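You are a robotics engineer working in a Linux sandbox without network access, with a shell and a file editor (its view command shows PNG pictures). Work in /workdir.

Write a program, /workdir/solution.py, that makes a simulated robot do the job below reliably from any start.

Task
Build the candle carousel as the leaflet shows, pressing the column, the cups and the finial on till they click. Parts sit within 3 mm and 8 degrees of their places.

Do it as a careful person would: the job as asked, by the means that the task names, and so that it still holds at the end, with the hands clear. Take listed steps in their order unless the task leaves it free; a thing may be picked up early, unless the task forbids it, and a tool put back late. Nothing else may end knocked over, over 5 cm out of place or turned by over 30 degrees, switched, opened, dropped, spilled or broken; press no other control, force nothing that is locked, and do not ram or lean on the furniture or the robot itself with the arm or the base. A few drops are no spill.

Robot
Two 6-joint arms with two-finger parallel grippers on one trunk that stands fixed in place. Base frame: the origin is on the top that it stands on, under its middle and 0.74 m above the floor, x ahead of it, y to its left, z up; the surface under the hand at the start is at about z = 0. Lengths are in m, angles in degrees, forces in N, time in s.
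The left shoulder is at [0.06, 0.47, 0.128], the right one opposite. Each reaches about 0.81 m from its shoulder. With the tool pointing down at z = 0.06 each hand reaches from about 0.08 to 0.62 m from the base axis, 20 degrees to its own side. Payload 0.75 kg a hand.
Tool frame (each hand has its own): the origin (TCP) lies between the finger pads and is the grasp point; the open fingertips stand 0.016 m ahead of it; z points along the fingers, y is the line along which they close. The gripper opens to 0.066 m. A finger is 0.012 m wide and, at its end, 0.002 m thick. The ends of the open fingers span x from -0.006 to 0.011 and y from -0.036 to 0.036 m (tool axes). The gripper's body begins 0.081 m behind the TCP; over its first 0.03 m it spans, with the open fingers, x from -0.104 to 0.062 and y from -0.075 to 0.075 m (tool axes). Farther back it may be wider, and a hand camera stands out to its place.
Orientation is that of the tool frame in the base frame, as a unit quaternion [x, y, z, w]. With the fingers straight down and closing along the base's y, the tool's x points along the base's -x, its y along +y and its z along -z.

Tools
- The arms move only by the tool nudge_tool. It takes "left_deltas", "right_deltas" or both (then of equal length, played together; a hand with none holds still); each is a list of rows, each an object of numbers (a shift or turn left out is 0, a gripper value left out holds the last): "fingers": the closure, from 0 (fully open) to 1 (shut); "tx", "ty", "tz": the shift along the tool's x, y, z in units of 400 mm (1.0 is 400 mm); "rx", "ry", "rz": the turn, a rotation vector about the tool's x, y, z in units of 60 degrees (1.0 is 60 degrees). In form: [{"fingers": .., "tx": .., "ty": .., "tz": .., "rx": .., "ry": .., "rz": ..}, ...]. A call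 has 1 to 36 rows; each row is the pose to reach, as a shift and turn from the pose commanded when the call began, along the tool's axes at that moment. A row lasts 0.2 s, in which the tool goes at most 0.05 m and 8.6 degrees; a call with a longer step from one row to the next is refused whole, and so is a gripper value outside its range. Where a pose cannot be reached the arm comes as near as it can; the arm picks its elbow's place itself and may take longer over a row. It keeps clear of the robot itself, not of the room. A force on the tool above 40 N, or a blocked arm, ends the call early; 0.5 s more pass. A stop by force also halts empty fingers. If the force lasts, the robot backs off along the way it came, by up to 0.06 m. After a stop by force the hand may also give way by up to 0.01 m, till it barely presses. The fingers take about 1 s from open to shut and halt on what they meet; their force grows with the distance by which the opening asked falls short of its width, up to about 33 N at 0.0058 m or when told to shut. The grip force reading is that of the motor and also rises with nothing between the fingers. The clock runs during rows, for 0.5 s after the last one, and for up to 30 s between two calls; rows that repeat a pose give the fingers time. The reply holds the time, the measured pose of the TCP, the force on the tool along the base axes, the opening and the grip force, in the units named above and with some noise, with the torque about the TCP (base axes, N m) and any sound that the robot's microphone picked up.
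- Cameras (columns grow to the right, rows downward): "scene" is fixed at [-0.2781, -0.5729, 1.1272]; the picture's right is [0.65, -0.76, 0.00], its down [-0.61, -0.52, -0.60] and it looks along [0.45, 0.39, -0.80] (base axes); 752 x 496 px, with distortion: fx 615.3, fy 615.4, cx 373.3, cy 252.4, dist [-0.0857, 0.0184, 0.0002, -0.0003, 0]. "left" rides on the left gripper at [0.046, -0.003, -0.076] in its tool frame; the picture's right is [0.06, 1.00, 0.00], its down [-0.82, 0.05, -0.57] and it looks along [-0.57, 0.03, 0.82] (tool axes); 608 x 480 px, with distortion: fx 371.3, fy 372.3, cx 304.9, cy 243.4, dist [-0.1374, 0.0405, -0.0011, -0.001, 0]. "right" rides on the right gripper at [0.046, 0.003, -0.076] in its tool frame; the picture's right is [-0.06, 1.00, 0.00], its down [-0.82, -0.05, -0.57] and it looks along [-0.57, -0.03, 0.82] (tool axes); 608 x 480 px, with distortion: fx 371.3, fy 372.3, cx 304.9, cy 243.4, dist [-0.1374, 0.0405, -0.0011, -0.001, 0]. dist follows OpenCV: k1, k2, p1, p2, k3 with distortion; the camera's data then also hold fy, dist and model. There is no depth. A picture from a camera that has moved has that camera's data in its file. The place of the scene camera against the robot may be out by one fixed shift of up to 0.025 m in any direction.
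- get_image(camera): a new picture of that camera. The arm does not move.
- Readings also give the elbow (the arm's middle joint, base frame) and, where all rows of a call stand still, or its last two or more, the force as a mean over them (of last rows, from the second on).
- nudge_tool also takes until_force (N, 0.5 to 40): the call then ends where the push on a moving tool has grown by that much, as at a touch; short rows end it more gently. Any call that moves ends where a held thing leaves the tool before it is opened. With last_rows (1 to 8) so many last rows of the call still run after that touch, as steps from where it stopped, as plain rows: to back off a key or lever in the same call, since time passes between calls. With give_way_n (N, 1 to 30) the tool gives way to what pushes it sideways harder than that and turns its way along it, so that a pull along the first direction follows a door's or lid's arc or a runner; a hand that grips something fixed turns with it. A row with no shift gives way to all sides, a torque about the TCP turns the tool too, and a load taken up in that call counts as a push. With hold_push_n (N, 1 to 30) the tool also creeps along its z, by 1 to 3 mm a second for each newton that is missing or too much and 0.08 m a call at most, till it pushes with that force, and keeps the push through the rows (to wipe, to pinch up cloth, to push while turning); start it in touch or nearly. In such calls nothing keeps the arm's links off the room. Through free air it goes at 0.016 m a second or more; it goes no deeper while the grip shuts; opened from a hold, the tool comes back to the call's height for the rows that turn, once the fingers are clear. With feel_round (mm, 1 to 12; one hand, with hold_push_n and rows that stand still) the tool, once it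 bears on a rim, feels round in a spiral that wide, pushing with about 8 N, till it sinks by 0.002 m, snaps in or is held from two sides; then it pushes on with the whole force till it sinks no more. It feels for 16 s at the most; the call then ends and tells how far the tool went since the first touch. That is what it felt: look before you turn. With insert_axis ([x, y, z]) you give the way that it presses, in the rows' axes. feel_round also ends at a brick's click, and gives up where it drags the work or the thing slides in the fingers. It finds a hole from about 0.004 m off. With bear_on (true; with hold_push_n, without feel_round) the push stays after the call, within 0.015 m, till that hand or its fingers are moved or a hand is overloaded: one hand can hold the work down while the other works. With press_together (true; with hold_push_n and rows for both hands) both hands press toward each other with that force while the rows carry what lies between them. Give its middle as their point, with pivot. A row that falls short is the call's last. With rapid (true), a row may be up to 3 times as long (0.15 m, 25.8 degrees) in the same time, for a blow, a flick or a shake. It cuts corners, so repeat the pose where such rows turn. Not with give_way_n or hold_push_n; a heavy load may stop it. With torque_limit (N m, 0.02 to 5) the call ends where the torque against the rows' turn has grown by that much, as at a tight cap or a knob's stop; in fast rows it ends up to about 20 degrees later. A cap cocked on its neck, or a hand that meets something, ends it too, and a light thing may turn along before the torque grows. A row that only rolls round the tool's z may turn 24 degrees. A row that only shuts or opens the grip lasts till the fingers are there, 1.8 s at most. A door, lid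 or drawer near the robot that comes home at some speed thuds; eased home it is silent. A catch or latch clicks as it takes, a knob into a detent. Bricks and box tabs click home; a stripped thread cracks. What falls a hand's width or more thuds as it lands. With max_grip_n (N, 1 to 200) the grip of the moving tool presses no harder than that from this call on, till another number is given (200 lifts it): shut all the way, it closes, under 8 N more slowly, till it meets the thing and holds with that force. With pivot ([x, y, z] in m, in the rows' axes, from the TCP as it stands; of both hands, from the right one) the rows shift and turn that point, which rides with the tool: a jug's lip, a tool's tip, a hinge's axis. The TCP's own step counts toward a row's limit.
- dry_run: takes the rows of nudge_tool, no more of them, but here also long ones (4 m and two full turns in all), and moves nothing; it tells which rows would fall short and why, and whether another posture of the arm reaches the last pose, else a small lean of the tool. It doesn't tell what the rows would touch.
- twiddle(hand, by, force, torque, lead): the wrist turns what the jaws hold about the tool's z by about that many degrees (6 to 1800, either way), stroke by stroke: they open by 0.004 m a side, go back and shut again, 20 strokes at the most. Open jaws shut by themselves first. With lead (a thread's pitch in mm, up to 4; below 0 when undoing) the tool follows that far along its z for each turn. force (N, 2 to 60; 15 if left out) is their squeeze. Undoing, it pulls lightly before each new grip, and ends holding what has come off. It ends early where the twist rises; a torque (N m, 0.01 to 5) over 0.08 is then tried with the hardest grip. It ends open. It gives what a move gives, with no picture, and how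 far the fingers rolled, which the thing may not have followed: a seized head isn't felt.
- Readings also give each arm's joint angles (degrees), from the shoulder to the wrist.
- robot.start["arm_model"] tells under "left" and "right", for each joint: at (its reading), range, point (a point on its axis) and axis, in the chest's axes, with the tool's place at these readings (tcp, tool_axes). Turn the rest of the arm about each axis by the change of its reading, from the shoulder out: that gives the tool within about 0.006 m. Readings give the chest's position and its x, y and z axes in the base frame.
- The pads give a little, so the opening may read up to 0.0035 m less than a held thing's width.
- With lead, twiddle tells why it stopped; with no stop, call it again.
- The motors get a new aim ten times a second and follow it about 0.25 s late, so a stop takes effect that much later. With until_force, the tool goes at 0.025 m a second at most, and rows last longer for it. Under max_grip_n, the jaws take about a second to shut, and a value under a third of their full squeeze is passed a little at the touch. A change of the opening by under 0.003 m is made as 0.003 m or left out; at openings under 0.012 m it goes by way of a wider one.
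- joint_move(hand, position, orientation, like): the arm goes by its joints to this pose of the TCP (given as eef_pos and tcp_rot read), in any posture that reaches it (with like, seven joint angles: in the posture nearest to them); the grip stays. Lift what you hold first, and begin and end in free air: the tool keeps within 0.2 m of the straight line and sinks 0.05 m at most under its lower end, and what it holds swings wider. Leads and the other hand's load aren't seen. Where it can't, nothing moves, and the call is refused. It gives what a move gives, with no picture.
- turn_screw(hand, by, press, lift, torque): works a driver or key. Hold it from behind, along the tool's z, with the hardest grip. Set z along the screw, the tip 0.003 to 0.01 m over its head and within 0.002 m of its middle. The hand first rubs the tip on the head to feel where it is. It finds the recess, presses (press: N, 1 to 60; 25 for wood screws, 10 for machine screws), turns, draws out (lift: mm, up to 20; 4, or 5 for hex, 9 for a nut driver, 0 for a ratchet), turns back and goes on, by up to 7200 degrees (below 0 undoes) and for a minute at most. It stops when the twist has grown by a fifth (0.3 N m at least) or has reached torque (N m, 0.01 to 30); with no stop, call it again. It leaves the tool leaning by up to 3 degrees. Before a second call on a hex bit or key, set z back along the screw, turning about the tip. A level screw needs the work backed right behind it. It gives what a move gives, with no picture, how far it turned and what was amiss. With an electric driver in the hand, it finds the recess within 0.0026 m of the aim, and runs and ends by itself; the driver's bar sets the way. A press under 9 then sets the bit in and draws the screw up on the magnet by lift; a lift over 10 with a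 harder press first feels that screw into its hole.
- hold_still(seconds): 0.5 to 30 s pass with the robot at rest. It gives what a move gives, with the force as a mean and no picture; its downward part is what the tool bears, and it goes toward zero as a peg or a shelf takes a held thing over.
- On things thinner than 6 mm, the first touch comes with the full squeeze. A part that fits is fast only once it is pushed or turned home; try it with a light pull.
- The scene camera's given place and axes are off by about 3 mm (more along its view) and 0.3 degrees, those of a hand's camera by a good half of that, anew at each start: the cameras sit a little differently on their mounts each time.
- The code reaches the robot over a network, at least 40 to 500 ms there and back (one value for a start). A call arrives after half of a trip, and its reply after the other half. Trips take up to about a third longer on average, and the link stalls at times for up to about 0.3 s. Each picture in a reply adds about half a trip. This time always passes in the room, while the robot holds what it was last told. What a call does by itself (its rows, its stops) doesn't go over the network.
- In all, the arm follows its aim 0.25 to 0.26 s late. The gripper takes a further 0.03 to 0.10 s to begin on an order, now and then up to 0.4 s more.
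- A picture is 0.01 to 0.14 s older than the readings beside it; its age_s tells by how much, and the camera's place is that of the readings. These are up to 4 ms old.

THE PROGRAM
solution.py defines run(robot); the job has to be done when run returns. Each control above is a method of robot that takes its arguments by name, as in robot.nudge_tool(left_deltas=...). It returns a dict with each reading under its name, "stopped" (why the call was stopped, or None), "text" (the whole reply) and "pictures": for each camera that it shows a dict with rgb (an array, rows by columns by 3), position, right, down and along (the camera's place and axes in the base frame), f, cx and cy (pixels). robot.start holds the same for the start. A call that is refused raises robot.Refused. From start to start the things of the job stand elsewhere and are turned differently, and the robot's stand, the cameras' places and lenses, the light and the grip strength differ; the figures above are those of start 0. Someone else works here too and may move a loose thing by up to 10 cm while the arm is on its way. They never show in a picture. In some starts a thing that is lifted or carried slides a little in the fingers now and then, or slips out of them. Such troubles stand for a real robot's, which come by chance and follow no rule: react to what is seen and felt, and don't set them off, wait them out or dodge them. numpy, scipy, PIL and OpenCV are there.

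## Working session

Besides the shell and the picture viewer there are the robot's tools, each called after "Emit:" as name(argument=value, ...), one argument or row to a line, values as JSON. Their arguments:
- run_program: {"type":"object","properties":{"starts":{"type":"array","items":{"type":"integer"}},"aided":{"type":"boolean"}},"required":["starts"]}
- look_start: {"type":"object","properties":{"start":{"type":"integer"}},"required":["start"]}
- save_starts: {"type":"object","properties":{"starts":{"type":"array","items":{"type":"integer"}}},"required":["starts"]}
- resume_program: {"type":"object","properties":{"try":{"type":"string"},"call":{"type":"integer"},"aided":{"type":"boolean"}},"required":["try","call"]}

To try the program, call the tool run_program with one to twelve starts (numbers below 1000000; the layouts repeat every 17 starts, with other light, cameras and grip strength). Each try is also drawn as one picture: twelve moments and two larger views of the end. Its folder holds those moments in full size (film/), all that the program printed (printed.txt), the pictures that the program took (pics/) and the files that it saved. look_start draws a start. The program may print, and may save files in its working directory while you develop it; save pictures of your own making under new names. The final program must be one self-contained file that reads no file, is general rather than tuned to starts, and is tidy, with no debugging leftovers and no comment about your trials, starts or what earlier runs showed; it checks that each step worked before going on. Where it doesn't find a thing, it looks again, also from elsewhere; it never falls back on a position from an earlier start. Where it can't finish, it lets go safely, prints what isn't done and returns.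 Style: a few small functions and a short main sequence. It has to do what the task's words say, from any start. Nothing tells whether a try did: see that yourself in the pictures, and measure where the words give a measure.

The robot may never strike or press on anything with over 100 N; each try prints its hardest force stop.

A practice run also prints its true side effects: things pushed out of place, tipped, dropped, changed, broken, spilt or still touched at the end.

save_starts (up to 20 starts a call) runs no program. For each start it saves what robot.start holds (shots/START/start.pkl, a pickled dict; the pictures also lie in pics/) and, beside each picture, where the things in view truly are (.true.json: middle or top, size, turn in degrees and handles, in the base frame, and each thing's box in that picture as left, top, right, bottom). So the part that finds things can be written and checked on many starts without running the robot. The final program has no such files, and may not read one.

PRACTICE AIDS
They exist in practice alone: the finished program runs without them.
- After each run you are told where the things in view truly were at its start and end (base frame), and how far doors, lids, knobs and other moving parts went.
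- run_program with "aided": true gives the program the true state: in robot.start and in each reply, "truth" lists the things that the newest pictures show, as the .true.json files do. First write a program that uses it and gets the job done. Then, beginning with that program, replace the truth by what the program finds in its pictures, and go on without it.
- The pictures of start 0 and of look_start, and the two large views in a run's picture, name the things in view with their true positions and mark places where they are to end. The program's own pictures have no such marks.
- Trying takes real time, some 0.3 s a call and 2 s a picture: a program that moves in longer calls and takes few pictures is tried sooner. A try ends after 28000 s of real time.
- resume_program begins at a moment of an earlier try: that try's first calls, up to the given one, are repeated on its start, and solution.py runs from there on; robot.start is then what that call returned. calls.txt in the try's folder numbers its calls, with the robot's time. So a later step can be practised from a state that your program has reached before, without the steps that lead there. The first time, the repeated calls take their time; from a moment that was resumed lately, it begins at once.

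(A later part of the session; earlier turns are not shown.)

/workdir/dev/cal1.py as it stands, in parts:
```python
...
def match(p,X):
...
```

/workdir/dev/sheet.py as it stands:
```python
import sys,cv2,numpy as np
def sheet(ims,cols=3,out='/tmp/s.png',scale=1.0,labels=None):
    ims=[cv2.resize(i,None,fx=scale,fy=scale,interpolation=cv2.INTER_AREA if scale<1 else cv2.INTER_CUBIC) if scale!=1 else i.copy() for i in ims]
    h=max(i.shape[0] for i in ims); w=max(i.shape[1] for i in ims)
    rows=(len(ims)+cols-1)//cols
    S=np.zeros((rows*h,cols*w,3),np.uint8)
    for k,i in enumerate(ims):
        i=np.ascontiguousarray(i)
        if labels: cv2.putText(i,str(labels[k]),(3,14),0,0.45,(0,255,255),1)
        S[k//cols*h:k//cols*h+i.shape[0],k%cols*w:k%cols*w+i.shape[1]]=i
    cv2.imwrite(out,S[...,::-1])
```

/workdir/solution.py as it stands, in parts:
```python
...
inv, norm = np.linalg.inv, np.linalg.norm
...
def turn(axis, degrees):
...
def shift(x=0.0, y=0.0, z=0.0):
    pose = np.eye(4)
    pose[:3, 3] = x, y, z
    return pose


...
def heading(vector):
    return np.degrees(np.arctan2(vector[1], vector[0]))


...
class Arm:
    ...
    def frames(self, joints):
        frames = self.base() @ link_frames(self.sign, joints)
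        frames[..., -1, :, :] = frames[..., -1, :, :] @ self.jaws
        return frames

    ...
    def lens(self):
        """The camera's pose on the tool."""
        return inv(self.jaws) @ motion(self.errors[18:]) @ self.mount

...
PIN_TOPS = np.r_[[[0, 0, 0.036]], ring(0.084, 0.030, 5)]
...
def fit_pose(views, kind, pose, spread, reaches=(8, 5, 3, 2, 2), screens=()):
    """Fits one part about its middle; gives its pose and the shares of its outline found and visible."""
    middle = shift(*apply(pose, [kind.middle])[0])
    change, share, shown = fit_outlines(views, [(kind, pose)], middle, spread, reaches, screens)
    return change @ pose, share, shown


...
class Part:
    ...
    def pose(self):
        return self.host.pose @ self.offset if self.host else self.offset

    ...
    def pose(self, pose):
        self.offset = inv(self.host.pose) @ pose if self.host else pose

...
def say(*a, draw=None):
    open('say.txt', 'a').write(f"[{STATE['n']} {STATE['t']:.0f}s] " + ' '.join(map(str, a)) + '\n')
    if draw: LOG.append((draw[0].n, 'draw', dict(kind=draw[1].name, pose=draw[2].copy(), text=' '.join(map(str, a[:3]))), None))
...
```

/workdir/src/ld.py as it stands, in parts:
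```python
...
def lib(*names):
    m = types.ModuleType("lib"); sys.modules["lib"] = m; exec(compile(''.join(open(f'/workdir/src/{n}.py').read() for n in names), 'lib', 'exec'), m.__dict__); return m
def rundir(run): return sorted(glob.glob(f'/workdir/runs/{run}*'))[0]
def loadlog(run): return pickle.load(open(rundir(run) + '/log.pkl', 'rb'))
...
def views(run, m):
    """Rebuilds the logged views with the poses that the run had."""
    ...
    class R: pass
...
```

```bash
cd /workdir/src; cat dbg.py x3.py mk.py ed.py ld.py; cat ../sy ../ins; cat dr.py pk.py; ls /workdir /workdir/src
```

```text
# ---------------------------------------------------------------- dev only
import pickle, time, os, traceback, sys
np.set_printoptions(precision=1, suppress=True, linewidth=220)
LOG = []
STATE = dict(n=0, t=0.0)
def say(*a, draw=None):
    open('say.txt', 'a').write(f"[{STATE['n']} {STATE['t']:.0f}s] " + ' '.join(map(str, a)) + '\n')
    if draw: LOG.append((draw[0].n, 'draw', dict(kind=draw[1].name, pose=draw[2].copy(), text=' '.join(map(str, a[:3]))), None))
def show(T):
    return f"{(T[:3,3]*1000).round(1)} t{tilt(T):.1f}@{heading(T[:,2]):.0f} y{heading(T[:,0]):.1f}"
class Spy:
    def __init__(s, robot):
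        s.r = robot; s.start = robot.start
        if not {'left', 'right'} <= set(robot.start.get('pictures', {})):
            fake = dict(position=[0, 0, 0], right=[1, 0, 0], down=[0, 1, 0], along=[0, 0, 1])
            s.start = {**robot.hold_still(seconds=0.5), 'pictures': dict(left=fake, right=fake)}
        s.Refused = robot.Refused; s.truth = robot.start.get('truth')
    def __getattr__(s, name):
        def f(**kw):
            STATE['n'] += 1
            r = getattr(s.r, name)(**kw)
            if 'time' in r: STATE['t'] = r['time']
            if r.get('truth'): s.truth = r['truth']
            extra = [l for l in r['text'].split('\n') if l and not l.startswith(('time', 'left_', 'right_', 'chest', 'left joints', 'right joints', 'stops so far'))]
            if name != 'get_image' and (extra or r['stopped']): say('NOTE', name, r['stopped'] or '', extra)
            LOG.append((STATE['n'], name, kw, {k: v for k, v in r.items() if k not in ('pictures', 'text', 'arm_model')}))
            return r
        return f
_look = Arm.look
def look(self):
    v = _look(self); v.n = STATE['n']
    LOG.append((STATE['n'], 'view', dict(side=self.side, pose=v.pose.copy(), given=v.given, errors=self.errors.copy(), mount=self.mount, jaws=self.jaws, tool=self.tool(), opening=self.read('opening'), tag=STATE.get('tag')), None))
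    return v
Arm.look = look
_send = Arm.send
def send(self, *a, **k):
    _send(self, *a, **k)
    LOG.append((STATE['n'], 'sent', dict(side=self.side, aim=self.aim.copy(), q=self.joints(), ideal=self.ideal_aim(self.joints()), by=sys._getframe(1).f_code.co_name), None))
Arm.send = send
def save(): pickle.dump(LOG, open('log.pkl', 'wb'))
def checkpoint(shop):
    seats = sum(shop.steps, [])
    d = dict(arms=[{k: v for k, v in a.__dict__.items() if k not in ('robot', 'reply', 'load')} for a in shop.arms], kit=shop.kit, racks=shop.racks,
             loose=[(p.kind.name, p.pose) for p in shop.loose], star=shop.star.pose, busy=shop.busy and shop.busy.side,
             built=[(i, p.offset) for i, p in enumerate(seats) if p in shop.built], n=STATE['n'], t=STATE['t'],
             loads=[a.load and (a.load.kind.name, a.load.pose) for a in shop.arms], stumbles=shop.stumbles)
    LOG.append((STATE['n'], 'checkpoint', pickle.loads(pickle.dumps(d)), None)); say('checkpoint'); save()
KINDS = {k.name: k for k in (STAR, COLUMN, CUP, CANDLE, HUB, VANE, FINIAL)}
def restore(shop, d):
    for a, s, l in zip(shop.arms, d['arms'], d.get('loads', [None, None])): a.__dict__.update(s); a.rising = a.rising.astype(bool); a.load = l and Part(KINDS[l[0]], l[1])
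    if 'jaws' not in d['arms'][0]: shop.arms[0].jaws = shift(0.00005, 0.00055, 0); shop.arms[1].jaws = shift(0.00146, 0, 0.00058)
    shop.kit, shop.racks = d['kit'], d['racks']; shop.star.pose = d['star']; shop.built = [shop.star]
    shop.loose = [Part(KINDS[k], p) for k, p in d['loose']]; shop.busy = {a.side: a for a in shop.arms}.get(d['busy'])
    STATE['n'] = d['n'] + 1; seats = sum(shop.steps, []); shop.stumbles = d.get('stumbles', 0); STATE['skip'] = not d.get('setback')
    for i, off in d['built']: seats[i].offset = seats[i].offset if seats[i].kind is VANE else off; shop.built.append(seats[i])
RESUME = None
_run, _take_stock = run, take_stock
def take_stock(shop):
    global RESUME
    if RESUME: restore(shop, pickle.loads(RESUME)); RESUME = None
    elif shop.built: checkpoint(shop); LOG[-1][2]['setback'] = True
    if not STATE.pop('skip', False): _take_stock(shop); checkpoint(shop)
def run(robot):
    try: _run(Spy(robot))
    except Exception: say(traceback.format_exc()[-900:]); print('CRASH')
    finally: save()
import sys,pickle
from ld import *
s=''.join(open(f'/workdir/src/{n}.py').read() for n in ['p1','p2','p3','p4','p5','p6','p7','dbg',sys.argv[1]])
if len(sys.argv)>2:
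    d=[e[2] for e in loadlog(sys.argv[2]) if e[1]=='checkpoint' and e[0]==int(sys.argv[3])][0]
    s=s.replace('RESUME = None','RESUME = '+repr(pickle.dumps(d)),1)
open('/workdir/solution.py','w').write(s); compile(s,'s','exec')
def ed(f,*pairs):
    s=open(f'/workdir/src/{f}.py').read()
    for old,new in zip(pairs[::2],pairs[1::2]):
        assert s.count(old)==1,(f,s.count(old),old)
        s=s.replace(old,new)
    open(f'/workdir/src/{f}.py','w').write(s)
import pickle, json, glob, sys, cv2, numpy as np, types
sys.path.insert(0,'/workdir/dev')
from sheet import sheet
np.set_printoptions(precision=2, suppress=True, linewidth=220)
def lib(*names):
    m = types.ModuleType("lib"); sys.modules["lib"] = m; exec(compile(''.join(open(f'/workdir/src/{n}.py').read() for n in names), 'lib', 'exec'), m.__dict__); return m
def rundir(run): return sorted(glob.glob(f'/workdir/runs/{run}*'))[0]
def loadlog(run): return pickle.load(open(rundir(run) + '/log.pkl', 'rb'))
def picture(run, n, side):
    b = f'{rundir(run)}/pics/{n:03d}_{side}'
    p = json.load(open(b + '.json')); p['rgb'] = cv2.imread(b + '.png')[..., ::-1].copy(); return p
JAWS = {}
for k, x in {('start0','left'):(0.05,0.55,0.04),('start0','right'):(1.46,0,0.58)}.items(): JAWS[k]=np.eye(4); JAWS[k][:3,3]=np.array(x)/1000
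def views(run, m):
    """Rebuilds the logged views with the poses that the run had."""
    L = loadlog(run); files = sorted((f for f in glob.glob(rundir(run) + '/pics/*.png') if not f.split('/')[-1].startswith('000')), key=lambda f: int(f.split('/')[-1].split('_')[0]))
    recs = [e for e in L if e[1] == 'view']; files = files[len(files) - len(recs):]
    class Lazy:
        def __len__(s): return len(recs)
        def n(s, n): return s[[e[0] for e in recs].index(n)]
        def info(s): return [(e[0], e[2].get('tag')) for e in recs]
        def __getitem__(s, k):
            n, _, d, _ = recs[k]; f = files[k]
            p = json.load(open(f[:-4] + '.json')); p['rgb'] = cv2.imread(f)[..., ::-1].copy()
            a = m.Arm.__new__(m.Arm); a.side = d['side']; a.sign = -1 if a.side == 'left' else 1
            a.shoulder = m.shift(0.06, -0.47 * a.sign, 0.128); a.mount = d['mount']; a.errors = d['errors']; a.jaws = d.get('jaws', JAWS.get((run.split('_')[1], a.side), np.eye(4))); a.reply = {a.side + '_opening': d['opening']}
            v = m.View(p, a); v.arm = a; v.n = n; v.d = d; v.picture = p; return v
    return Lazy()
def truths(run):
    seen={}
    for e in loadlog(run):
        if e[1]=='get_image':
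            for t in e[3].get('truth') or []: seen[(t['name'],tuple(t['centre']))]=t
    return list(seen.values())
RUNS=['008_start103']+['009_start%d'%s for s in (206,224,242,260,278,296,314,332)]
def overlay(m,v,kind,pose,im=None,col=(0,80,255)):
    im=v.rgb.copy() if im is None else im
    for P in (kind.pieces,kind.bright,kind.dark):
        for u in v.project(m.outline(v,m.placed(pose,P),4)[0]): cv2.circle(im,(int(u[0]*8),int(u[1]*8)),6,col,-1,cv2.LINE_AA,3)
    return im
def zoom(m,v,items,centre,half,out=300):
    uv=v.project(np.array(centre)); r=half/np.linalg.norm(np.array(centre)-v.pose[:3,3])*v.focal; s=out/2/r
    A=np.array([[s,0,out/2-s*uv[0]],[0,s,out/2-s*uv[1]]]); im=cv2.warpAffine(v.rgb,A,(out,out),flags=cv2.INTER_CUBIC)
    for kind,pose in items:
        for P in (kind.pieces,kind.bright,kind.dark):
            U=v.project(m.outline(v,m.placed(pose,P),max(1.5,6/s))[0])
            for u,ok in zip(U@A[:,:2].T+A[:,2],v.shows(U)):
                if abs(u).max()<5000: cv2.circle(im,(int(u[0]*8),int(u[1]*8)),7,(0,80,255) if ok else (120,120,160),-1,cv2.LINE_AA,3)
    return im
def toframe(m,r):
    import re
    s=[t for t in truths(r) if t['name']=='star base'][0]['centre']; s=np.array([s[0]-.01,s[1],.012])
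    l=open(rundir(r)+'/say.txt').readline(); p=np.array(re.search(r'\] \[(.*?)\]',l).group(1).split(),float)/1000; yaw=float(re.search(r'yaw (\S+)',l).group(1))
    return m.shift(*p)@m.turn('z',yaw)@m.shift(*-s)
def state(m,run,n,start=0):
    class R: pass
    R.start=pickle.load(open('/workdir/shots/0/start.pkl','rb'))
    shop=m.Workshop(R); d=[e[2] for e in loadlog(run) if e[1]=='checkpoint' and e[0]==n][0]; m.restore(shop,d); return shop
def full():
    import os; os.chdir('/tmp')
    m=lib('p1','p2','p3','p4','p5','p6','p7','dbg'); m.say=lambda *a,**k:None; return m
#!/usr/bin/env python3
"""sy run from to [exclude-regex] [include-regex]"""
import sys,re,glob
f=sorted(glob.glob(f'/workdir/runs/{sys.argv[1]}*'))[0]+'/say.txt'; a,b=int(sys.argv[2]),int(sys.argv[3])
ex='stops so far.*N\'\\]$|checkpoint'+('|'+sys.argv[4] if len(sys.argv)>4 and sys.argv[4] else '')
for l in open(f):
    m=re.match(r'\[(\d+) \d+s\] (.*)',l)
    if not m: print(l.rstrip()[:160]); continue
    if a<=int(m[1])<=b and (not re.search(ex,m[2]) or 'heard' in l or 'stopped' in l) and (len(sys.argv)<6 or re.search(sys.argv[5],m[2])):
        t=re.sub(r'\s+',' ',m[2]).replace('[ ','[').replace(' ]',']').replace('NOTE nudge_tool ','').replace('. ',' ').replace('.]',']')
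        t=re.sub(r'(\d\d\d|\d\d)\.\d+',r'\1',t); t=re.sub(r'; the commanded pose.*|\(the readings.*','',t)
        print(m[1],t[:150])
#!/usr/bin/env python3
"""ins run kind [from to]: one line per insertion attempt"""
import sys,re,glob
for d in sorted(glob.glob(f'/workdir/runs/{sys.argv[1]}*')):
  kind=sys.argv[2]; a,b=(int(sys.argv[3]),int(sys.argv[4])) if len(sys.argv)>4 else (0,1e9); cur=None; print('==',d[-12:])
  for l in open(d+'/say.txt'):
    m=re.match(r'\[(\d+) \d+s\] (.*)',l)
    if not m: continue
    n,t=int(m[1]),m[2]; nums=lambda s:[float(x) for x in re.findall(r'-?\d+\.?\d*',s)]
    if t.startswith('MOVE'): w=t.split(); cur=w[1]; mv=f"{w[2][0]}{w[-1]}"
    if t.startswith('hold'): hold=t.split()[2]+'/'+t.split()[3]
    if t.startswith('host'): host=' '.join(t.split('[')[0].split()[-2:])
    if t.startswith('hover'): tr=[]; n0=n; spot=nums(t)[:2]
    if t.startswith('  down') and 'tr' in dir(): v=nums(t); tr.append((v[4],v[7],v[2],v[3]))
    if (t.startswith('touch') or 'passed its limit' in t and 'SETBACK' in t) and cur==kind and a<=n<=b:
        hi=[x for x in tr if x[1]>4.5] or tr[-1:]
        pick=[hi[0],hi[len(hi)//2],hi[-1]]
        print(n0,mv,'hold',hold,'host',host,'spot',spot,(t.split()[2] if t.startswith('touch') else 'STOP')[:4],' '.join(f"z{z:.1f}:{f:.0f}N({x:.1f},{y:.1f})" for z,f,x,y in pick))
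"""dr.py run n1 n2 ... : zoomed overlays of the fits logged for these pictures (suffix f = full picture)"""
from ld import *
import os
m=lib('p1','p2','p3')
K={k.name:k for k in vars(m).values() if isinstance(k,m.Kind)}
ims=[];run=None
for a in sys.argv[1:]:
    if '_' in a: run=a; L=loadlog(run); V=views(run,m); continue
    full=a.endswith('f'); n=int(a.rstrip('f')); v=V.n(n)
    D=[e[2] for e in L if e[1]=='draw' and e[0]==n]
    if full or not D:
        im=v.rgb.copy()
        for d in D: overlay(m,v,K[d['kind']],d['pose'],im)
        out=[(cv2.resize(im,(410,320),interpolation=cv2.INTER_AREA),'')]
    else:
        out=[]
        for d in D:
            k=K[d['kind']]; c=m.apply(d['pose'],[k.middle])[0]; half=np.linalg.norm(k.corners-k.middle,axis=1).max()*1.25
            out.append((zoom(m,v,[(k,d['pose'])],c,half,320),d['text']))
    for im,t in out:
        im=np.ascontiguousarray(im); cv2.putText(im,f"{run[-7:]} {n} {t}"[:46],(3,12),0,0.4,(0,255,255),1,cv2.LINE_AA); ims.append(im)
rows=[[]]
for im in ims:
    if sum(i.shape[1] for i in rows[-1])+im.shape[1]>1290: rows.append([])
    rows[-1].append(im)
W=max(sum(i.shape[1] for i in r) for r in rows)
out=np.vstack([np.pad(np.hstack(r),((0,0),(0,W-sum(i.shape[1] for i in r)),(0,0))) for r in rows])
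if os.path.exists('/tmp/a.png'): os.remove('/tmp/a.png')
cv2.imwrite('/tmp/a.png',out[...,::-1])
"""pk.py run n.. : zoom on the foot of the held part, with the latest host fit"""
from ld import *
import os
m=lib('p1','p2','p3'); K={k.name:k for k in vars(m).values() if isinstance(k,m.Kind)}; ims=[]; half=float(os.environ.get('H',.02)); S=int(os.environ.get('S',320))
for a in sys.argv[1:]:
    if '_' in a: run=a; L=loadlog(run); V=views(run,m); continue
    n=int(a); v=V.n(n); D=[e[2] for e in L if e[1]=='draw' and e[0]<=n]
    d=[x for x in D if x['text'].startswith(('pic','hold'))][-1]; h=[x for x in D if x['text'].startswith('host')][-1]
    k=K[d['kind']]; c=m.apply(d['pose'],[[0,0,k.corners[:,2].min()-float(os.environ.get('Z',0))]])[0]
    im=zoom(m,v,[] if os.environ.get('RAW') else [(k,d['pose']),(K[h['kind']],h['pose'])],c,half,S); cv2.putText(im,f"{run[-7:]} {n}",(3,12),0,0.4,(0,255,255),1,cv2.LINE_AA); ims.append(im)
per=1280//S; ims+=[ims[0]*0]*(-len(ims)%per if len(ims)>per else 0)
if os.path.exists('/tmp/a.png'): os.remove('/tmp/a.png')
cv2.imwrite('/tmp/a.png',np.vstack([np.hstack(ims[i:i+per]) for i in range(0,len(ims),per)])[...,::-1])
/workdir:
dev
ins
lsall.py
pics
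runs
shots
solution.py
src
start0
sy

/workdir/src:
dbg.py
dr.py
ed.py
ld.py
mk.py
p1.py
p2.py
p2a.py
p3.py
p3_old.py
p4.py
p5.py
p5_old.py
p5_v2.py
p6.py
p6_v2.py
p7.py
pk.py
plot.py
t1.py
t10.py
t11.py
t12.py
t13.py
t14.py
t15.py
t16.py
t17.py
t18.py
t19.py
t2.py
t20.py
t21.py
t22.py
t23.py
t24.py
t25.py
t26.py
t3.py
t4.py
t5.py
t6.py
t7.py
t8.py
t9.py
x1.py
x2.py
x3.py
x4.py
x6.py
```

```bash
cd /workdir/src; cat x3.py; python mk.py x3; ls /workdir/runs | tail -20; ls /workdir/runs/020_start340 | head; for s in 340 345 348 351 354 355; do echo == $s; cat /workdir/runs/020_start$s/printed.txt | cut -c1-150 | head -40; tail -1 /workdir/runs/020_start$s/say.txt | cut -c1-50; done
```

```text
RESUME = None
_run, _take_stock = run, take_stock
def take_stock(shop):
    global RESUME
    if RESUME: restore(shop, pickle.loads(RESUME)); RESUME = None
    elif shop.built: checkpoint(shop); LOG[-1][2]['setback'] = True
    if not STATE.pop('skip', False): _take_stock(shop); checkpoint(shop)
def run(robot):
    try: _run(Spy(robot))
    except Exception: say(traceback.format_exc()[-900:]); print('CRASH')
    finally: save()
010_start3
011_start2
012_start2
012_start3
013_start0
014_start0
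015_start0
016_start0
017_start0
018_start0
019_start0
020_start340
020_start345
020_start348
020_start351
020_start354
020_start355
021_start340
022_start340
023_start340
calls.txt
film
film.png
log.pkl
pics
printed.txt
say.txt
solution.py
== 340
Setback: a finial is not where it was
Setback: the right arm was stopped: stopped in row 2 (right hand): the force on the tool passed its limit at 41 N (the readings are from after the sto
Setback: the right arm was stopped: stopped in row 2 (right hand): the force on the tool passed its limit at 40 N (the readings are from after the sto
Setback: a cup is not where it was
Setback: the right arm was stopped: stopped in row 2 (right hand): the force on the tool passed its limit at 40 N (the readings are from after the sto
Setback: the right arm was stopped: stopped in row 2 (right hand): the force on the tool passed its limit at 40 N (the readings are from after the sto
Setback: the vane does not go into its seat
Setback: the vane does not go into its seat
The carousel is built.
[1658 2657s] NOTE nudge_tool  ['stops so far: 4, t
== 345
Setback: the column does not go into its seat
Setback: the right arm does not reach that far
Setback: the cup does not go into its seat
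Setback: the vane does not go into its seat
Setback: the finial does not go into its seat
Setback: the finial does not go into its seat
Setback: the finial does not go into its seat
Setback: the finial cannot be set down as it is held
Setback: the finial does not go into its seat
Setback: the finial does not go into its seat
Setback: the finial cannot be set down as it is held
Setback: the finial does not go into its seat
Not fitted: finial
[2018 2548s] hold finial 1.00 0.47 1 open 0.0166 [
== 348
Setback: a finial is not where it was
Setback: the candle does not go into its seat
Setback: a hub is not where it was
Setback: the finial does not go into its seat
Setback: the finial is not in the hand
Setback: the hub is not where it was
Setback: a vane is not where it was
Setback: no hub is to be seen
Setback: no hub is to be seen
Setback: no hub is to be seen
Setback: no hub is to be seen
Not fitted: hub, vane, vane, vane, vane, vane, vane, finial
[2269 4191s] SETBACK no hub is to be seen
== 351
Setback: the cup is not in the hand
Setback: the right arm does not reach that far
Setback: the right arm does not reach that far
Setback: the right arm has no free way
Setback: the right arm has no free way
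Setback: the right arm has no free way
Setback: the right arm has no free way
Setback: the right arm has no free way
Not fitted: cup, cup, cup, cup, cup, candle, candle, candle, candle, candle, hub, vane, vane, vane, vane, vane, vane, finial
[256 433s] SETBACK the right arm has no free way
== 354
Setback: a column is not where it was
Setback: no hand can bring a column to its seat
Setback: the right arm was stopped: stopped in row 6 (right hand): the held thing left the tool; the commanded pose is now the measured one
Setback: a cup is not where it was
The carousel is built.
[1103 1632s] examine vane 0.96 0.75 [ 0.3 -0.1 -0.
== 355
Setback: no candle is to be seen
Setback: the vane does not go into its seat
Setback: the right arm does not reach that far
Setback: the finial does not go into its seat
The carousel is built.
[1418 2163s] examine vane 0.96 0.81 [ 0.7 -0.  -0.
```

View /workdir/runs/020_start354/film.png

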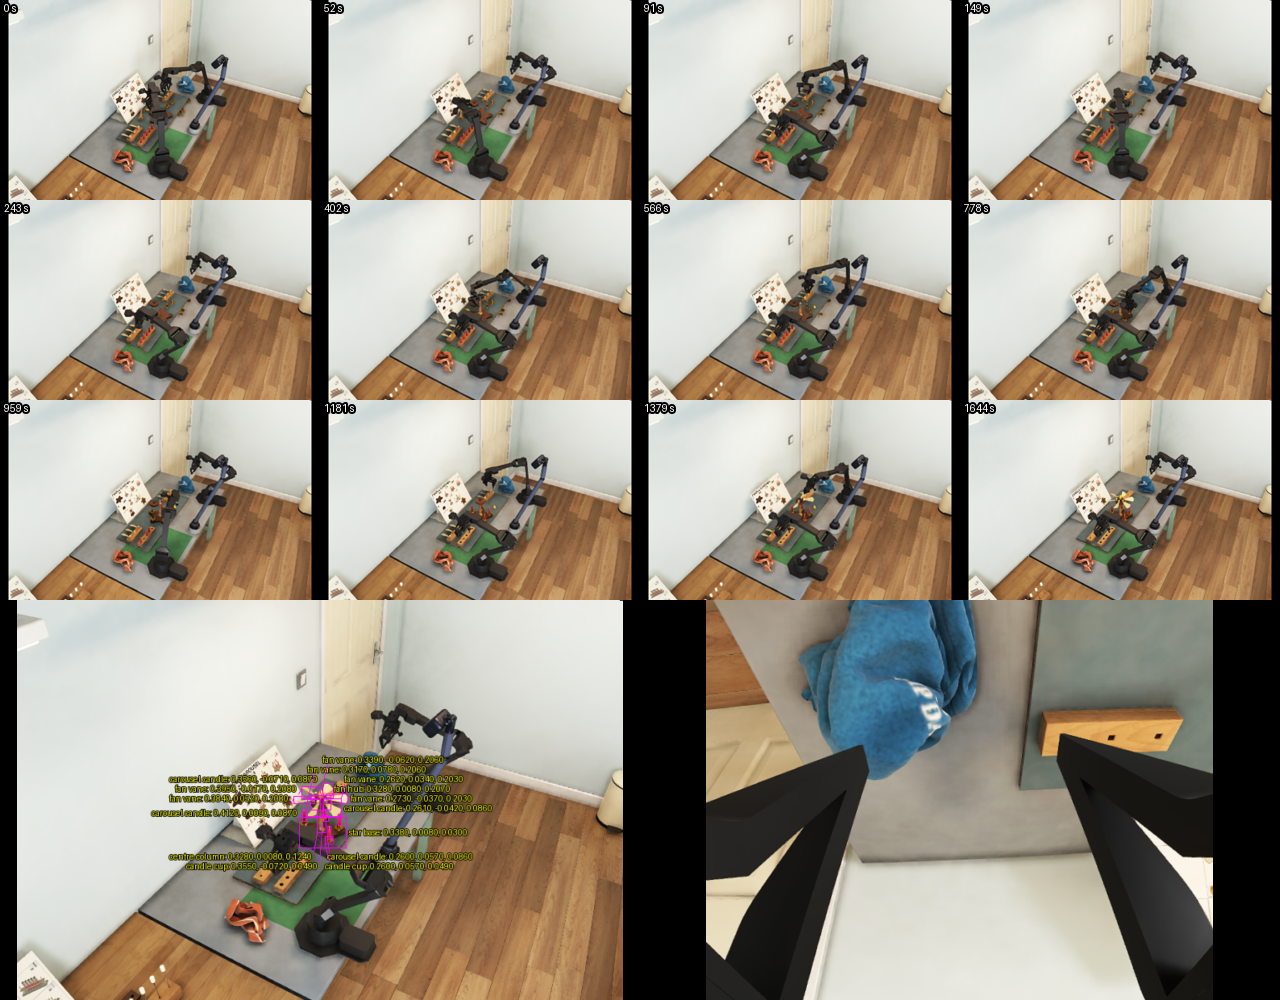

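```bash
cd /workdir; ./ins 020 column; ./ins 020 cup; ./ins 020 finial
```

```text
== 020_start340
122 l-60 hold 0.99/0.09 host 0.89 0.35 spot [0.0, 0.0] True z1.0:10N(-0.2,-0.4) z0.8:13N(-0.4,-0.3) z0.1:18N(-0.6,-0.4)
== 020_start345
129 r-68 hold 0.91/0.09 host 0.82 0.36 spot [0.0, 0.0] Fals z15.3:5N(-0.3,0.7) z15.3:14N(0.4,0.5) z-9.3:22N(3.5,-14.1)
151 r-68 hold 0.67/0.39 host 0.82 0.36 spot [0.5, -0.5] Fals z2.9:11N(-0.2,1.2) z2.7:24N(0.3,0.9) z-20.7:17N(0.9,-12.7)
172 r-68 hold 0.20/0.32 host 0.82 0.36 spot [1.5, 0.5] Fals z-9.5:1N(-1.6,-1.2) z-9.5:1N(-1.6,-1.2) z-9.5:1N(-1.6,-1.2)
209 r-68 hold 0.89/0.12 host 0.85 0.22 spot [0.0, 0.0] Fals z-8.6:7N(-2.7,-0.1) z-8.9:11N(-1.8,0.4) z-9.2:11N(-1.0,1.2)
237 r-68 hold 0.95/0.10 host 0.85 0.22 spot [0.0, -1.0] True z4.8:9N(-0.0,-2.1) z-7.3:13N(3.6,-5.9) z-20.9:9N(-1.9,0.7)
== 020_start348
136 l-68 hold 0.98/0.09 host 0.82 0.42 spot [0.0, 0.0] True z5.0:9N(-1.5,-0.9) z4.0:13N(-1.3,-0.7) z4.0:13N(-1.3,-0.7)
== 020_start351
120 l-68 hold 0.96/0.10 host 0.87 0.41 spot [0.0, 0.0] True z5.0:10N(-0.6,-0.7) z4.9:13N(-0.6,-0.7) z3.9:17N(0.2,-0.6)
== 020_start354
193 r-68 hold 0.95/0.12 host 0.86 0.41 spot [0.0, 0.0] True z6.6:10N(-2.6,1.4) z6.4:12N(-2.4,1.0) z5.6:16N(-1.4,0.8)
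== 020_start355
211 l-68 hold 0.98/0.10 host 0.79 0.22 spot [0.0, 0.0] True z2.7:10N(-1.2,-1.0) z2.4:20N(-1.3,-1.0) z1.9:21N(-0.8,-0.5)
== 020_start340
217 l30 hold 0.64/0.57 host 0.81 0.30 spot [0.0, 0.0] Fals z7.1:7N(-0.4,-0.5) z4.2:18N(-0.1,0.1) z-0.4:34N(1.2,0.5)
247 l30 hold 0.59/0.63 host 0.81 0.30 spot [0.5, 0.5] True z2.0:6N(2.1,1.1) z2.0:11N(2.1,1.1) z-0.8:18N(1.9,0.9)
289 r15 hold 0.95/0.64 host 0.73 0.24 spot [0.0, 0.0] STOP z8.8:7N(0.5,0.3) z8.7:25N(0.6,0.6) z8.5:34N(0.6,0.5)
328 r15 hold 0.76/0.54 host 0.77 0.22 spot [0.0, 0.0] Fals z8.8:5N(0.9,1.1) z8.8:23N(1.0,0.8) z8.3:37N(1.2,0.1)
357 r15 hold 0.94/0.60 host 0.77 0.22 spot [-0.5, -0.5] STOP z8.8:10N(-1.1,0.8) z8.9:21N(-1.0,0.7) z8.9:33N(-0.9,0.5)
394 r15 hold 0.97/0.63 host 0.69 0.21 spot [0.0, 0.0] True z7.5:5N(-0.1,-0.3) z4.9:14N(-1.0,-1.8) z0.4:18N(-1.0,-1.7)
431 r0 hold 0.89/0.62 host 0.58 0.28 spot [0.0, 0.0] Fals z8.2:9N(0.2,0.1) z5.6:19N(0.5,0.3) z4.8:38N(0.8,0.3)
449 r0 hold 0.84/0.60 host 0.58 0.28 spot [-0.5, -0.5] Fals z7.9:10N(-0.0,0.3) z8.0:22N(0.1,0.3) z8.0:39N(0.2,0.1)
468 r0 hold 0.88/0.60 host 0.58 0.28 spot [1.0, -1.0] True z6.8:5N(-0.7,-1.7) z4.6:15N(-0.9,-2.1) z0.6:17N(-0.7,-2.3)
568 r0 hold 0.94/0.64 host 0.78 0.11 spot [0.0, 0.0] STOP z6.3:5N(0.0,0.6) z4.1:18N(0.1,1.1) z4.1:33N(0.3,1.0)
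612 r0 hold 0.93/0.64 host 0.85 0.02 spot [0.0, 0.0] Fals z8.2:5N(-0.4,-0.6) z8.3:18N(0.5,0.4) z8.4:34N(0.8,0.3)
634 r0 hold 0.94/0.64 host 0.85 0.02 spot [-0.5, -0.5] True z8.3:10N(0.5,-0.5) z4.2:14N(1.4,-2.6) z0.3:19N(1.4,-2.6)
679 r0 hold 0.87/0.63 host 0.85 0.19 spot [0.0, 0.0] Fals z8.8:9N(-0.5,0.1) z7.1:19N(0.4,0.6) z5.8:37N(0.8,0.6)
698 r0 hold 0.83/0.61 host 0.85 0.19 spot [0.5, -0.5] STOP z8.2:8N(0.6,0.2) z8.2:18N(0.8,0.2) z8.2:32N(1.0,0.1)
735 r0 hold 0.81/0.59 host 0.66 0.29 spot [0.0, 0.0] True z5.9:6N(0.7,-0.5) z4.1:14N(0.8,-0.2) z-0.1:18N(0.7,0.3)
== 020_start345
314 r30 hold 0.62/0.61 host 0.75 0.20 spot [0.0, 0.0] Fals z7.9:7N(0.6,-0.1) z1.2:26N(3.3,-7.3) z1.2:38N(3.4,-7.1)
364 r30 hold 0.75/0.64 host 0.86 0.04 spot [0.0, 0.0] True z6.0:5N(-0.7,0.4) z2.0:16N(-0.8,0.4) z0.6:32N(-0.8,0.4)
411 r15 hold 0.92/0.65 host 0.74 0.18 spot [0.0, 0.0] True z5.4:6N(0.2,1.8) z3.9:14N(0.4,2.4) z-2.1:16N(-1.2,0.3)
452 l0 hold 0.81/0.65 host 0.54 0.05 spot [0.0, 0.0] True z5.7:8N(0.0,-0.9) z2.5:15N(0.3,-0.6) z-2.9:19N(0.2,-0.5)
491 r0 hold 0.94/0.64 host 0.62 0.05 spot [0.0, 0.0] Fals z8.1:5N(1.1,1.5) z3.9:19N(5.1,0.6) z0.4:35N(9.1,-0.9)
515 r0 hold 0.88/0.38 host 0.62 0.05 spot [0.0, 0.0] Fals z7.0:9N(0.7,1.4) z7.0:23N(0.7,1.5) z6.9:37N(0.8,1.4)
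535 r0 hold 1.00/0.54 host 0.62 0.05 spot [0.0, -1.0] Fals z7.7:8N(0.2,0.4) z7.5:21N(0.5,0.9) z7.0:34N(1.5,1.0)
575 r0 hold 1.00/0.53 host 0.70 0.13 spot [0.0, 0.0] Fals z8.9:5N(-0.5,1.6) z8.9:21N(-0.4,1.6) z8.7:37N(-0.2,1.7)
597 r0 hold 1.00/0.41 host 0.70 0.13 spot [0.0, -0.5] True z7.5:6N(-0.4,0.2) z5.7:12N(0.4,0.5) z2.1:12N(0.2,0.4)
639 r0 hold 0.90/0.63 host 0.68 0.34 spot [0.0, 0.0] Fals z8.4:5N(-0.3,0.4) z-0.1:17N(2.7,-2.9) z-1.0:36N(3.0,-3.3)
669 r0 hold 0.79/0.46 host 0.68 0.34 spot [-0.5, -0.5] True z9.0:5N(-1.1,-1.0) z7.1:14N(-1.1,-0.9) z3.3:20N(-1.4,-0.8)
== 020_start348
250 l30 hold 0.64/0.61 host 0.87 0.17 spot [0.0, 0.0] True z7.0:6N(0.0,-0.2) z5.0:14N(1.1,-0.5) z1.4:22N(1.1,-0.4)
288 r30 hold 0.62/0.56 host 0.72 0.12 spot [0.0, 0.0] True z7.1:5N(0.9,0.3) z6.2:10N(1.0,-0.1) z1.5:18N(1.4,-0.4)
329 r15 hold 0.94/0.66 host 0.70 0.22 spot [0.0, 0.0] True z7.7:6N(-1.4,0.6) z4.1:13N(1.0,0.1) z-0.0:18N(1.5,0.6)
369 r0 hold 0.67/0.45 host 0.69 0.17 spot [0.0, 0.0] True z5.1:5N(-0.5,0.0) z2.7:15N(-0.3,-0.1) z-0.8:17N(0.4,-0.6)
404 r0 hold 0.75/0.59 host 0.55 0.19 spot [0.0, 0.0] True z4.3:6N(-1.0,-0.2) z2.2:13N(-0.6,-0.4) z-2.2:18N(-0.8,-0.1)
== 020_start351
== 020_start354
295 r30 hold 0.60/0.56 host 0.86 0.19 spot [0.0, 0.0] True z8.2:5N(-0.7,-0.1) z5.5:14N(-0.9,1.3) z2.1:21N(-0.8,1.4)
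335 r15 hold 0.94/0.66 host 0.76 0.44 spot [0.0, 0.0] True z6.3:9N(-0.1,-0.6) z4.7:15N(-0.1,-0.3) z1.0:15N(0.0,-0.7)
374 l15 hold 0.91/0.65 host 0.62 0.25 spot [0.0, 0.0] True z6.0:8N(0.5,0.8) z4.9:15N(0.3,0.9) z0.5:19N(-0.0,1.0)
431 r0 hold 0.81/0.63 host 0.68 0.40 spot [0.0, 0.0] True z6.4:7N(-1.1,0.8) z2.5:15N(-0.9,4.2) z-2.3:24N(-1.3,1.3)
474 r0 hold 0.83/0.66 host 0.57 0.20 spot [0.0, 0.0] True z5.7:6N(0.1,1.0) z4.0:13N(0.3,1.5) z-1.8:14N(0.1,1.6)
== 020_start355
281 r30 hold 0.73/0.58 host 0.77 0.18 spot [0.0, 0.0] True z5.9:6N(0.6,2.2) z3.0:14N(2.3,2.5) z-2.4:20N(2.1,2.6)
321 r30 hold 0.79/0.71 host 0.73 0.26 spot [0.0, 0.0] True z5.5:5N(1.6,0.8) z3.0:14N(1.7,1.4) z-2.7:20N(1.8,0.6)
376 l15 hold 0.95/0.64 host 0.65 0.27 spot [0.0, 0.0] True z6.8:6N(1.1,-0.6) z4.5:15N(1.5,-0.9) z0.5:22N(1.7,-1.1)
416 r0 hold 0.87/0.67 host 0.78 0.05 spot [0.0, 0.0] Fals z7.1:5N(-0.1,-0.3) z1.2:20N(-3.4,-2.0) z0.8:34N(-3.9,-1.9)
436 r0 hold 0.79/0.52 host 0.78 0.05 spot [0.5, 1.0] True z4.5:5N(1.7,-0.2) z3.2:11N(1.4,-0.3) z-1.5:16N(1.6,-0.4)
477 r0 hold 0.76/0.65 host 0.96 0.08 spot [0.0, 0.0] True z5.1:8N(1.3,0.4) z-0.4:18N(1.0,-0.3) z-3.2:32N(1.1,0.8)
== 020_start340
1621 l-60 hold 0.92/0.48 host 0.85 0.21 spot [0.0, 0.0] True z-1.0:9N(-0.3,-0.0) z-1.2:13N(-0.2,-0.3) z-2.8:19N(-0.2,0.4)
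== 020_start345
1467 l-60 hold 0.94/0.50 host 0.90 0.20 spot [0.0, 0.0] Fals z-0.6:11N(-0.5,-0.8) z-8.2:18N(-0.1,1.0) z-9.5:22N(0.2,-0.2)
1494 l-60 hold 0.77/0.51 host 0.86 0.19 spot [0.0, -1.0] Fals z-0.3:10N(-0.9,-0.7) z-1.2:25N(-0.5,-0.9) z-1.4:39N(-0.6,-1.1)
1523 l-60 hold 0.85/0.55 host 0.90 0.21 spot [1.5, -0.5] Fals z-1.3:7N(-1.7,-0.6) z-1.7:16N(-1.5,-1.1) z-2.6:36N(-1.1,-1.3)
1596 l-45 hold 0.90/0.47 host 0.87 0.30 spot [0.0, 0.0] Fals z5.1:7N(0.6,-1.0) z4.8:10N(0.5,-0.7) z-10.4:13N(-1.6,1.4)
1614 l-45 hold 0.79/0.47 host 0.90 0.28 spot [0.5, 0.5] Fals z-1.8:5N(0.8,-0.7) z-2.4:19N(0.8,-0.2) z-2.8:37N(0.6,-0.2)
1639 l-45 hold 1.00/0.47 host 0.88 0.30 spot [-0.5, 1.5] Fals z-0.1:5N(1.1,-0.7) z-0.7:20N(0.8,-0.7) z-1.1:38N(0.6,-1.0)
1679 l-45 hold 1.00/0.46 host 0.87 0.28 spot [0.0, 0.0] Fals z0.2:5N(1.0,-0.3) z-0.0:16N(1.1,0.1) z-0.7:39N(1.0,-0.1)
1701 l-45 hold 1.00/0.46 host 0.86 0.28 spot [-1.0, 0.0] Fals z0.6:5N(1.4,-0.5) z-0.0:15N(1.6,-0.2) z-0.6:35N(1.8,-0.8)
1722 l-45 hold 1.00/0.47 host 0.85 0.28 spot [-1.5, 0.5] Fals z6.3:5N(0.1,-0.2) z3.4:17N(-0.0,0.7) z-0.3:35N(1.5,1.0)
1777 l-45 hold 1.00/0.46 host 0.87 0.27 spot [0.0, 0.0] Fals z7.1:5N(0.6,-0.3) z6.8:20N(-0.5,-0.2) z5.8:37N(-0.1,-0.5)
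1798 l-45 hold 1.00/0.47 host 0.88 0.26 spot [-0.5, 0.5] Fals z7.1:5N(0.8,0.6) z6.7:20N(0.7,0.2) z6.4:38N(0.5,-0.1)
1827 l-45 hold 1.00/0.47 host 0.91 0.25 spot [-1.5, 0.0] Fals z7.9:5N(0.7,0.1) z7.4:21N(-0.1,0.5) z7.0:37N(-0.1,0.1)
1863 l-45 hold 1.00/0.48 host 0.85 0.26 spot [0.0, 0.0] Fals z6.5:6N(-0.5,0.2) z5.9:18N(-0.5,1.0) z5.5:38N(-0.2,0.7)
1883 l-45 hold 1.00/0.47 host 0.86 0.27 spot [-1.0, 0.0] Fals z6.7:5N(0.3,-0.2) z6.2:14N(-0.0,0.2) z6.0:35N(-0.1,0.4)
1904 l-45 hold 1.00/0.48 host 0.86 0.27 spot [0.0, 1.5] Fals z6.4:5N(0.1,0.1) z6.0:14N(-0.4,1.0) z5.8:34N(-0.2,0.6)
1955 l-45 hold 1.00/0.47 host 0.85 0.28 spot [0.0, 0.0] Fals z6.7:6N(0.3,-0.0) z6.0:20N(-0.2,0.4) z5.9:36N(-0.7,0.4)
1973 l-45 hold 1.00/0.48 host 0.85 0.27 spot [-0.5, 0.5] Fals z7.2:6N(0.4,0.1) z6.9:17N(-0.1,0.3) z6.5:34N(-0.4,0.3)
1995 l-45 hold 1.00/0.48 host 0.90 0.27 spot [-1.5, -1.0] Fals z7.9:5N(0.4,0.3) z7.6:15N(-0.2,0.4) z7.3:34N(-0.5,0.2)
== 020_start348
1273 l-45 hold 0.93/0.49 host 0.83 0.25 spot [0.0, 0.0] Fals z6.0:5N(1.0,0.3) z-1.0:10N(-1.9,1.7) z-10.6:16N(-0.7,0.6)
1294 l-45 hold 0.77/0.58 host 0.96 0.21 spot [-0.5, 0.0] Fals z3.1:6N(1.5,-0.1) z-3.4:18N(-1.8,0.7) z-4.7:36N(-1.8,-0.3)
1318 l-45 hold 1.00/0.59 host 0.92 0.24 spot [-0.5, -1.5] Fals z6.2:6N(1.1,0.3) z5.9:21N(-0.2,1.0) z1.4:37N(-2.8,1.4)
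1395 l-60 hold 0.98/0.52 host 0.90 0.23 spot [0.0, 0.0] Fals z6.2:8N(1.2,-1.0) z-3.2:13N(-1.7,-1.3) z-27.0:15N(-9.3,3.4)
== 020_start351
== 020_start354
1081 r-60 hold 0.96/0.47 host 0.89 0.18 spot [0.0, 0.0] True z-0.8:6N(0.1,0.2) z-1.9:8N(0.4,-0.2) z-1.9:8N(0.4,-0.2)
== 020_start355
1217 r45 hold 0.88/0.67 host 0.69 0.15 spot [0.0, 0.0] Fals z5.4:5N(-1.4,-0.0) z2.2:12N(-3.9,-1.0) z-13.2:17N(-2.3,-3.4)
1285 r45 hold 0.95/0.66 host 0.69 0.14 spot [0.0, 0.0] Fals z5.7:5N(0.0,1.1) z2.0:14N(-3.3,1.0) z-13.7:18N(-1.4,-3.5)
1303 r45 hold 0.29/0.72 host 0.75 0.12 spot [1.0, 0.0] Fals z-5.8:5N(0.5,-1.0) z-7.1:10N(-1.3,-1.6) z-10.8:14N(-1.4,-3.3)
1322 r45 hold 0.20/0.72 host 0.74 0.16 spot [0.5, 1.0] Fals z-5.9:6N(-0.7,-0.4) z-6.9:10N(-1.9,-1.4) z-9.9:18N(-2.2,-3.2)
1392 r45 hold 0.92/0.68 host 0.72 0.14 spot [0.0, 0.0] True z-0.9:5N(1.6,-0.0) z-1.0:9N(1.4,0.2) z-2.2:14N(1.2,-0.9)
```

```bash
cd /workdir/src; ls -la --time-style=full-iso ../runs/020_start3*/calls.txt ../runs/019_start0/calls.txt ../runs/020_start340/solution.py | awk '{print $6,$7,$9}'; cat > t27.py <<'EOF'
"""error split for successful insertions"""
from ld import *
import re
m=lib('p1','p2','p3','p4','p5','p6'); m.say=lambda *a,**k:None
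K={k.name:k for k in vars(m).values() if isinstance(k,m.Kind)}
kindname=sys.argv[1]
for run in ['020_start%d'%s for s in (340,345,348,354,355)]:
    L=loadlog(run); V=views(run,m); vn=[e[0] for e in L if e[1]=='view']
    S=[(int(x[1]),x[2]) for x in (re.match(r'\[(\d+) \d+s\] (.*)',l) for l in open(rundir(run)+'/say.txt')) if x]
    print('==',run)
    for n,t in S:
        if t.startswith(f'touch {kindname} True'):
            k=K[kindname]
            hold=[e for e in L if e[1]=='draw' and e[0]<=n and e[2]['text'].startswith('hold')][-1]
            host=[e for e in L if e[1]=='draw' and e[0]<=n and e[2]['text'].startswith('host')][-1]
            vh=V.n(hold[0]); a=vh.arm; H=m.inv(vh.pose@m.inv(a.lens()))@hold[2]['pose']
            rel=[e for e in L if e[1]=='sent' and e[0]>n and e[2]['by']=='relax'][0]
            T=a.frames(rel[2]['q'])[-1]; P=T@H
            hp=host[2]['pose']
            if kindname=='cup': seats=[hp@m.shift(*p[:2],0.022) for p in m.PIN_TOPS[1:]]
            elif kindname=='candle': seats=[hp@m.shift(z=0.0135)]
            elif kindname=='vane': seats=[hp@h@m.turn('y',m.DROOP) for h in m.HUB_HOLES]
            S0=min(seats,key=lambda s:m.norm(s[:3,3]-P[:3,3]))
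            v=V.n([x for x in vn if x>n][0])
            S1,share,shown=m.fit_pose([v],k,S0,(3,3,2,1,1,3),m.NEAR_REACHES)
            d=lambda A,B:((A-B)[:3,3]*1000)
            ray=P[:3,3]-(T@a.lens())[:3,3]; ray/=m.norm(ray); az=m.heading(ray); R=m.turn('z',-az)[:3,:3]
            print(n,a.side[0],f'{share:.2f}',f'ray az{az:.0f} el{np.degrees(np.arcsin(-ray[2])):.0f}','after-host',(R@d(S1,S0)).round(1),'held-after',(R@d(P,S1)).round(1),'held-host',(R@d(P,S0)).round(1))
EOF
OMP_NUM_THREADS=1 python t27.py cup
```

```text
1970-01-01 00:00:00.000000000 ../runs/019_start0/calls.txt
1970-01-01 00:00:00.000000000 ../runs/020_start340/calls.txt
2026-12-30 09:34:37.255037575 ../runs/020_start340/solution.py
1970-01-01 00:00:00.000000000 ../runs/020_start345/calls.txt
1970-01-01 00:00:00.000000000 ../runs/020_start348/calls.txt
1970-01-01 00:00:00.000000000 ../runs/020_start351/calls.txt
1970-01-01 00:00:00.000000000 ../runs/020_start354/calls.txt
1970-01-01 00:00:00.000000000 ../runs/020_start355/calls.txt
== 020_start340
263 l 0.93 ray az-151 el48 after-host [-4.3  0.4  0.2] held-after [ 1.5 -0.5 -0.9] held-host [-2.9 -0.1 -0.6]
405 r 1.00 ray az101 el54 after-host [ 0.9 -0.2 -0.1] held-after [-2.2  1.6  0.4] held-host [-1.3  1.4  0.3]
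479 r 0.97 ray az164 el68 after-host [-0.2 -0.3  0.7] held-after [-0.9  3.3 -0.2] held-host [-1.1  3.1  0.5]
650 r 0.99 ray az-176 el65 after-host [ 0.3 -0.5  1. ] held-after [-0.7  3.6 -0.7] held-host [-0.5  3.   0.3]
746 r 0.90 ray az-1 el67 after-host [-0.3 -0.3  0.6] held-after [ 0.7  0.6 -0.7] held-host [ 0.5  0.4 -0.1]
== 020_start345
385 r 0.72 ray az42 el62 after-host [-1.  -0.1  3.4] held-after [ 0.8  1.1 -2.7] held-host [-0.2  1.   0.7]
423 r 0.84 ray az44 el53 after-host [ 0.4  0.3 -0.1] held-after [-1.   0.8 -2.1] held-host [-0.6  1.1 -2.2]
466 l 0.89 ray az25 el69 after-host [-0.1 -0.8  1.2] held-after [ 0.2  0.4 -3.9] held-host [ 0.2 -0.4 -2.7]
610 r 0.78 ray az30 el77 after-host [ 0.9 -0.2  1.9] held-after [-0.9  0.1 -0. ] held-host [ 0.  -0.1  1.9]
681 r 1.00 ray az146 el75 after-host [-0.7  0.7  2.5] held-after [1.6 1.4 0.9] held-host [0.9 2.1 3.4]
== 020_start348
263 l 0.53 ray az-26 el45 after-host [ 3.5  0.1 -0.4] held-after [-2.4 -0.1  1.8] held-host [1.2 0.1 1.4]
304 r 0.70 ray az90 el41 after-host [-0.  -0.3  0.6] held-after [-0.2 -0.8  1.1] held-host [-0.2 -1.1  1.7]
346 r 0.93 ray az37 el53 after-host [ 0.8 -0.1 -0.2] held-after [0.4 0.1 0.2] held-host [1.2 0.  0.1]
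381 r 0.87 ray az-21 el58 after-host [-0.1 -0.1  1.3] held-after [ 0.5 -0.3 -2.1] held-host [ 0.4 -0.4 -0.9]
416 r 0.96 ray az-78 el68 after-host [-0.1  0.3 -0.7] held-after [-0.2 -1.2 -1.5] held-host [-0.3 -1.  -2.2]
== 020_start354
310 r 0.54 ray az86 el39 after-host [ 3.  -0.4 -0.4] held-after [-1.8  1.5  2.6] held-host [1.2 1.1 2.2]
346 r 0.96 ray az3 el53 after-host [ 0.5 -0.9  0.9] held-after [-0.5  0.2  0.1] held-host [ 0.1 -0.7  1. ]
385 l 0.98 ray az-155 el57 after-host [-0.   0.   1.3] held-after [-0.3 -1.  -0.7] held-host [-0.3 -1.   0.6]
449 r 1.00 ray az78 el67 after-host [ 0.1 -0.8  0.7] held-after [ 0.9  2.2 -3. ] held-host [ 1.   1.4 -2.4]
488 r 0.99 ray az49 el66 after-host [ 0.2 -0.5  1. ] held-after [ 1.2  1.3 -2.8] held-host [ 1.4  0.8 -1.8]
== 020_start355
294 r 0.54 ray az46 el44 after-host [ 3.1  0.7 -0.7] held-after [ 0.1 -0.9 -1.9] held-host [ 3.2 -0.1 -2.5]
337 r 0.91 ray az93 el44 after-host [ 2.3  0.3 -0.1] held-after [-2.1 -2.  -2.3] held-host [ 0.2 -1.7 -2.4]
390 l 0.97 ray az-44 el54 after-host [0.9 0.3 0.7] held-after [ 1.1  0.1 -0.3] held-host [2.  0.3 0.4]
453 r 0.91 ray az-160 el55 after-host [ 0.5  0.3 -0.7] held-after [-2.8 -0.  -0.8] held-host [-2.3  0.3 -1.6]
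496 r 0.81 ray az-100 el74 after-host [ 1.1 -0.2  1.2] held-after [-1.7  1.3 -4.1] held-host [-0.6  1.2 -3. ]
```

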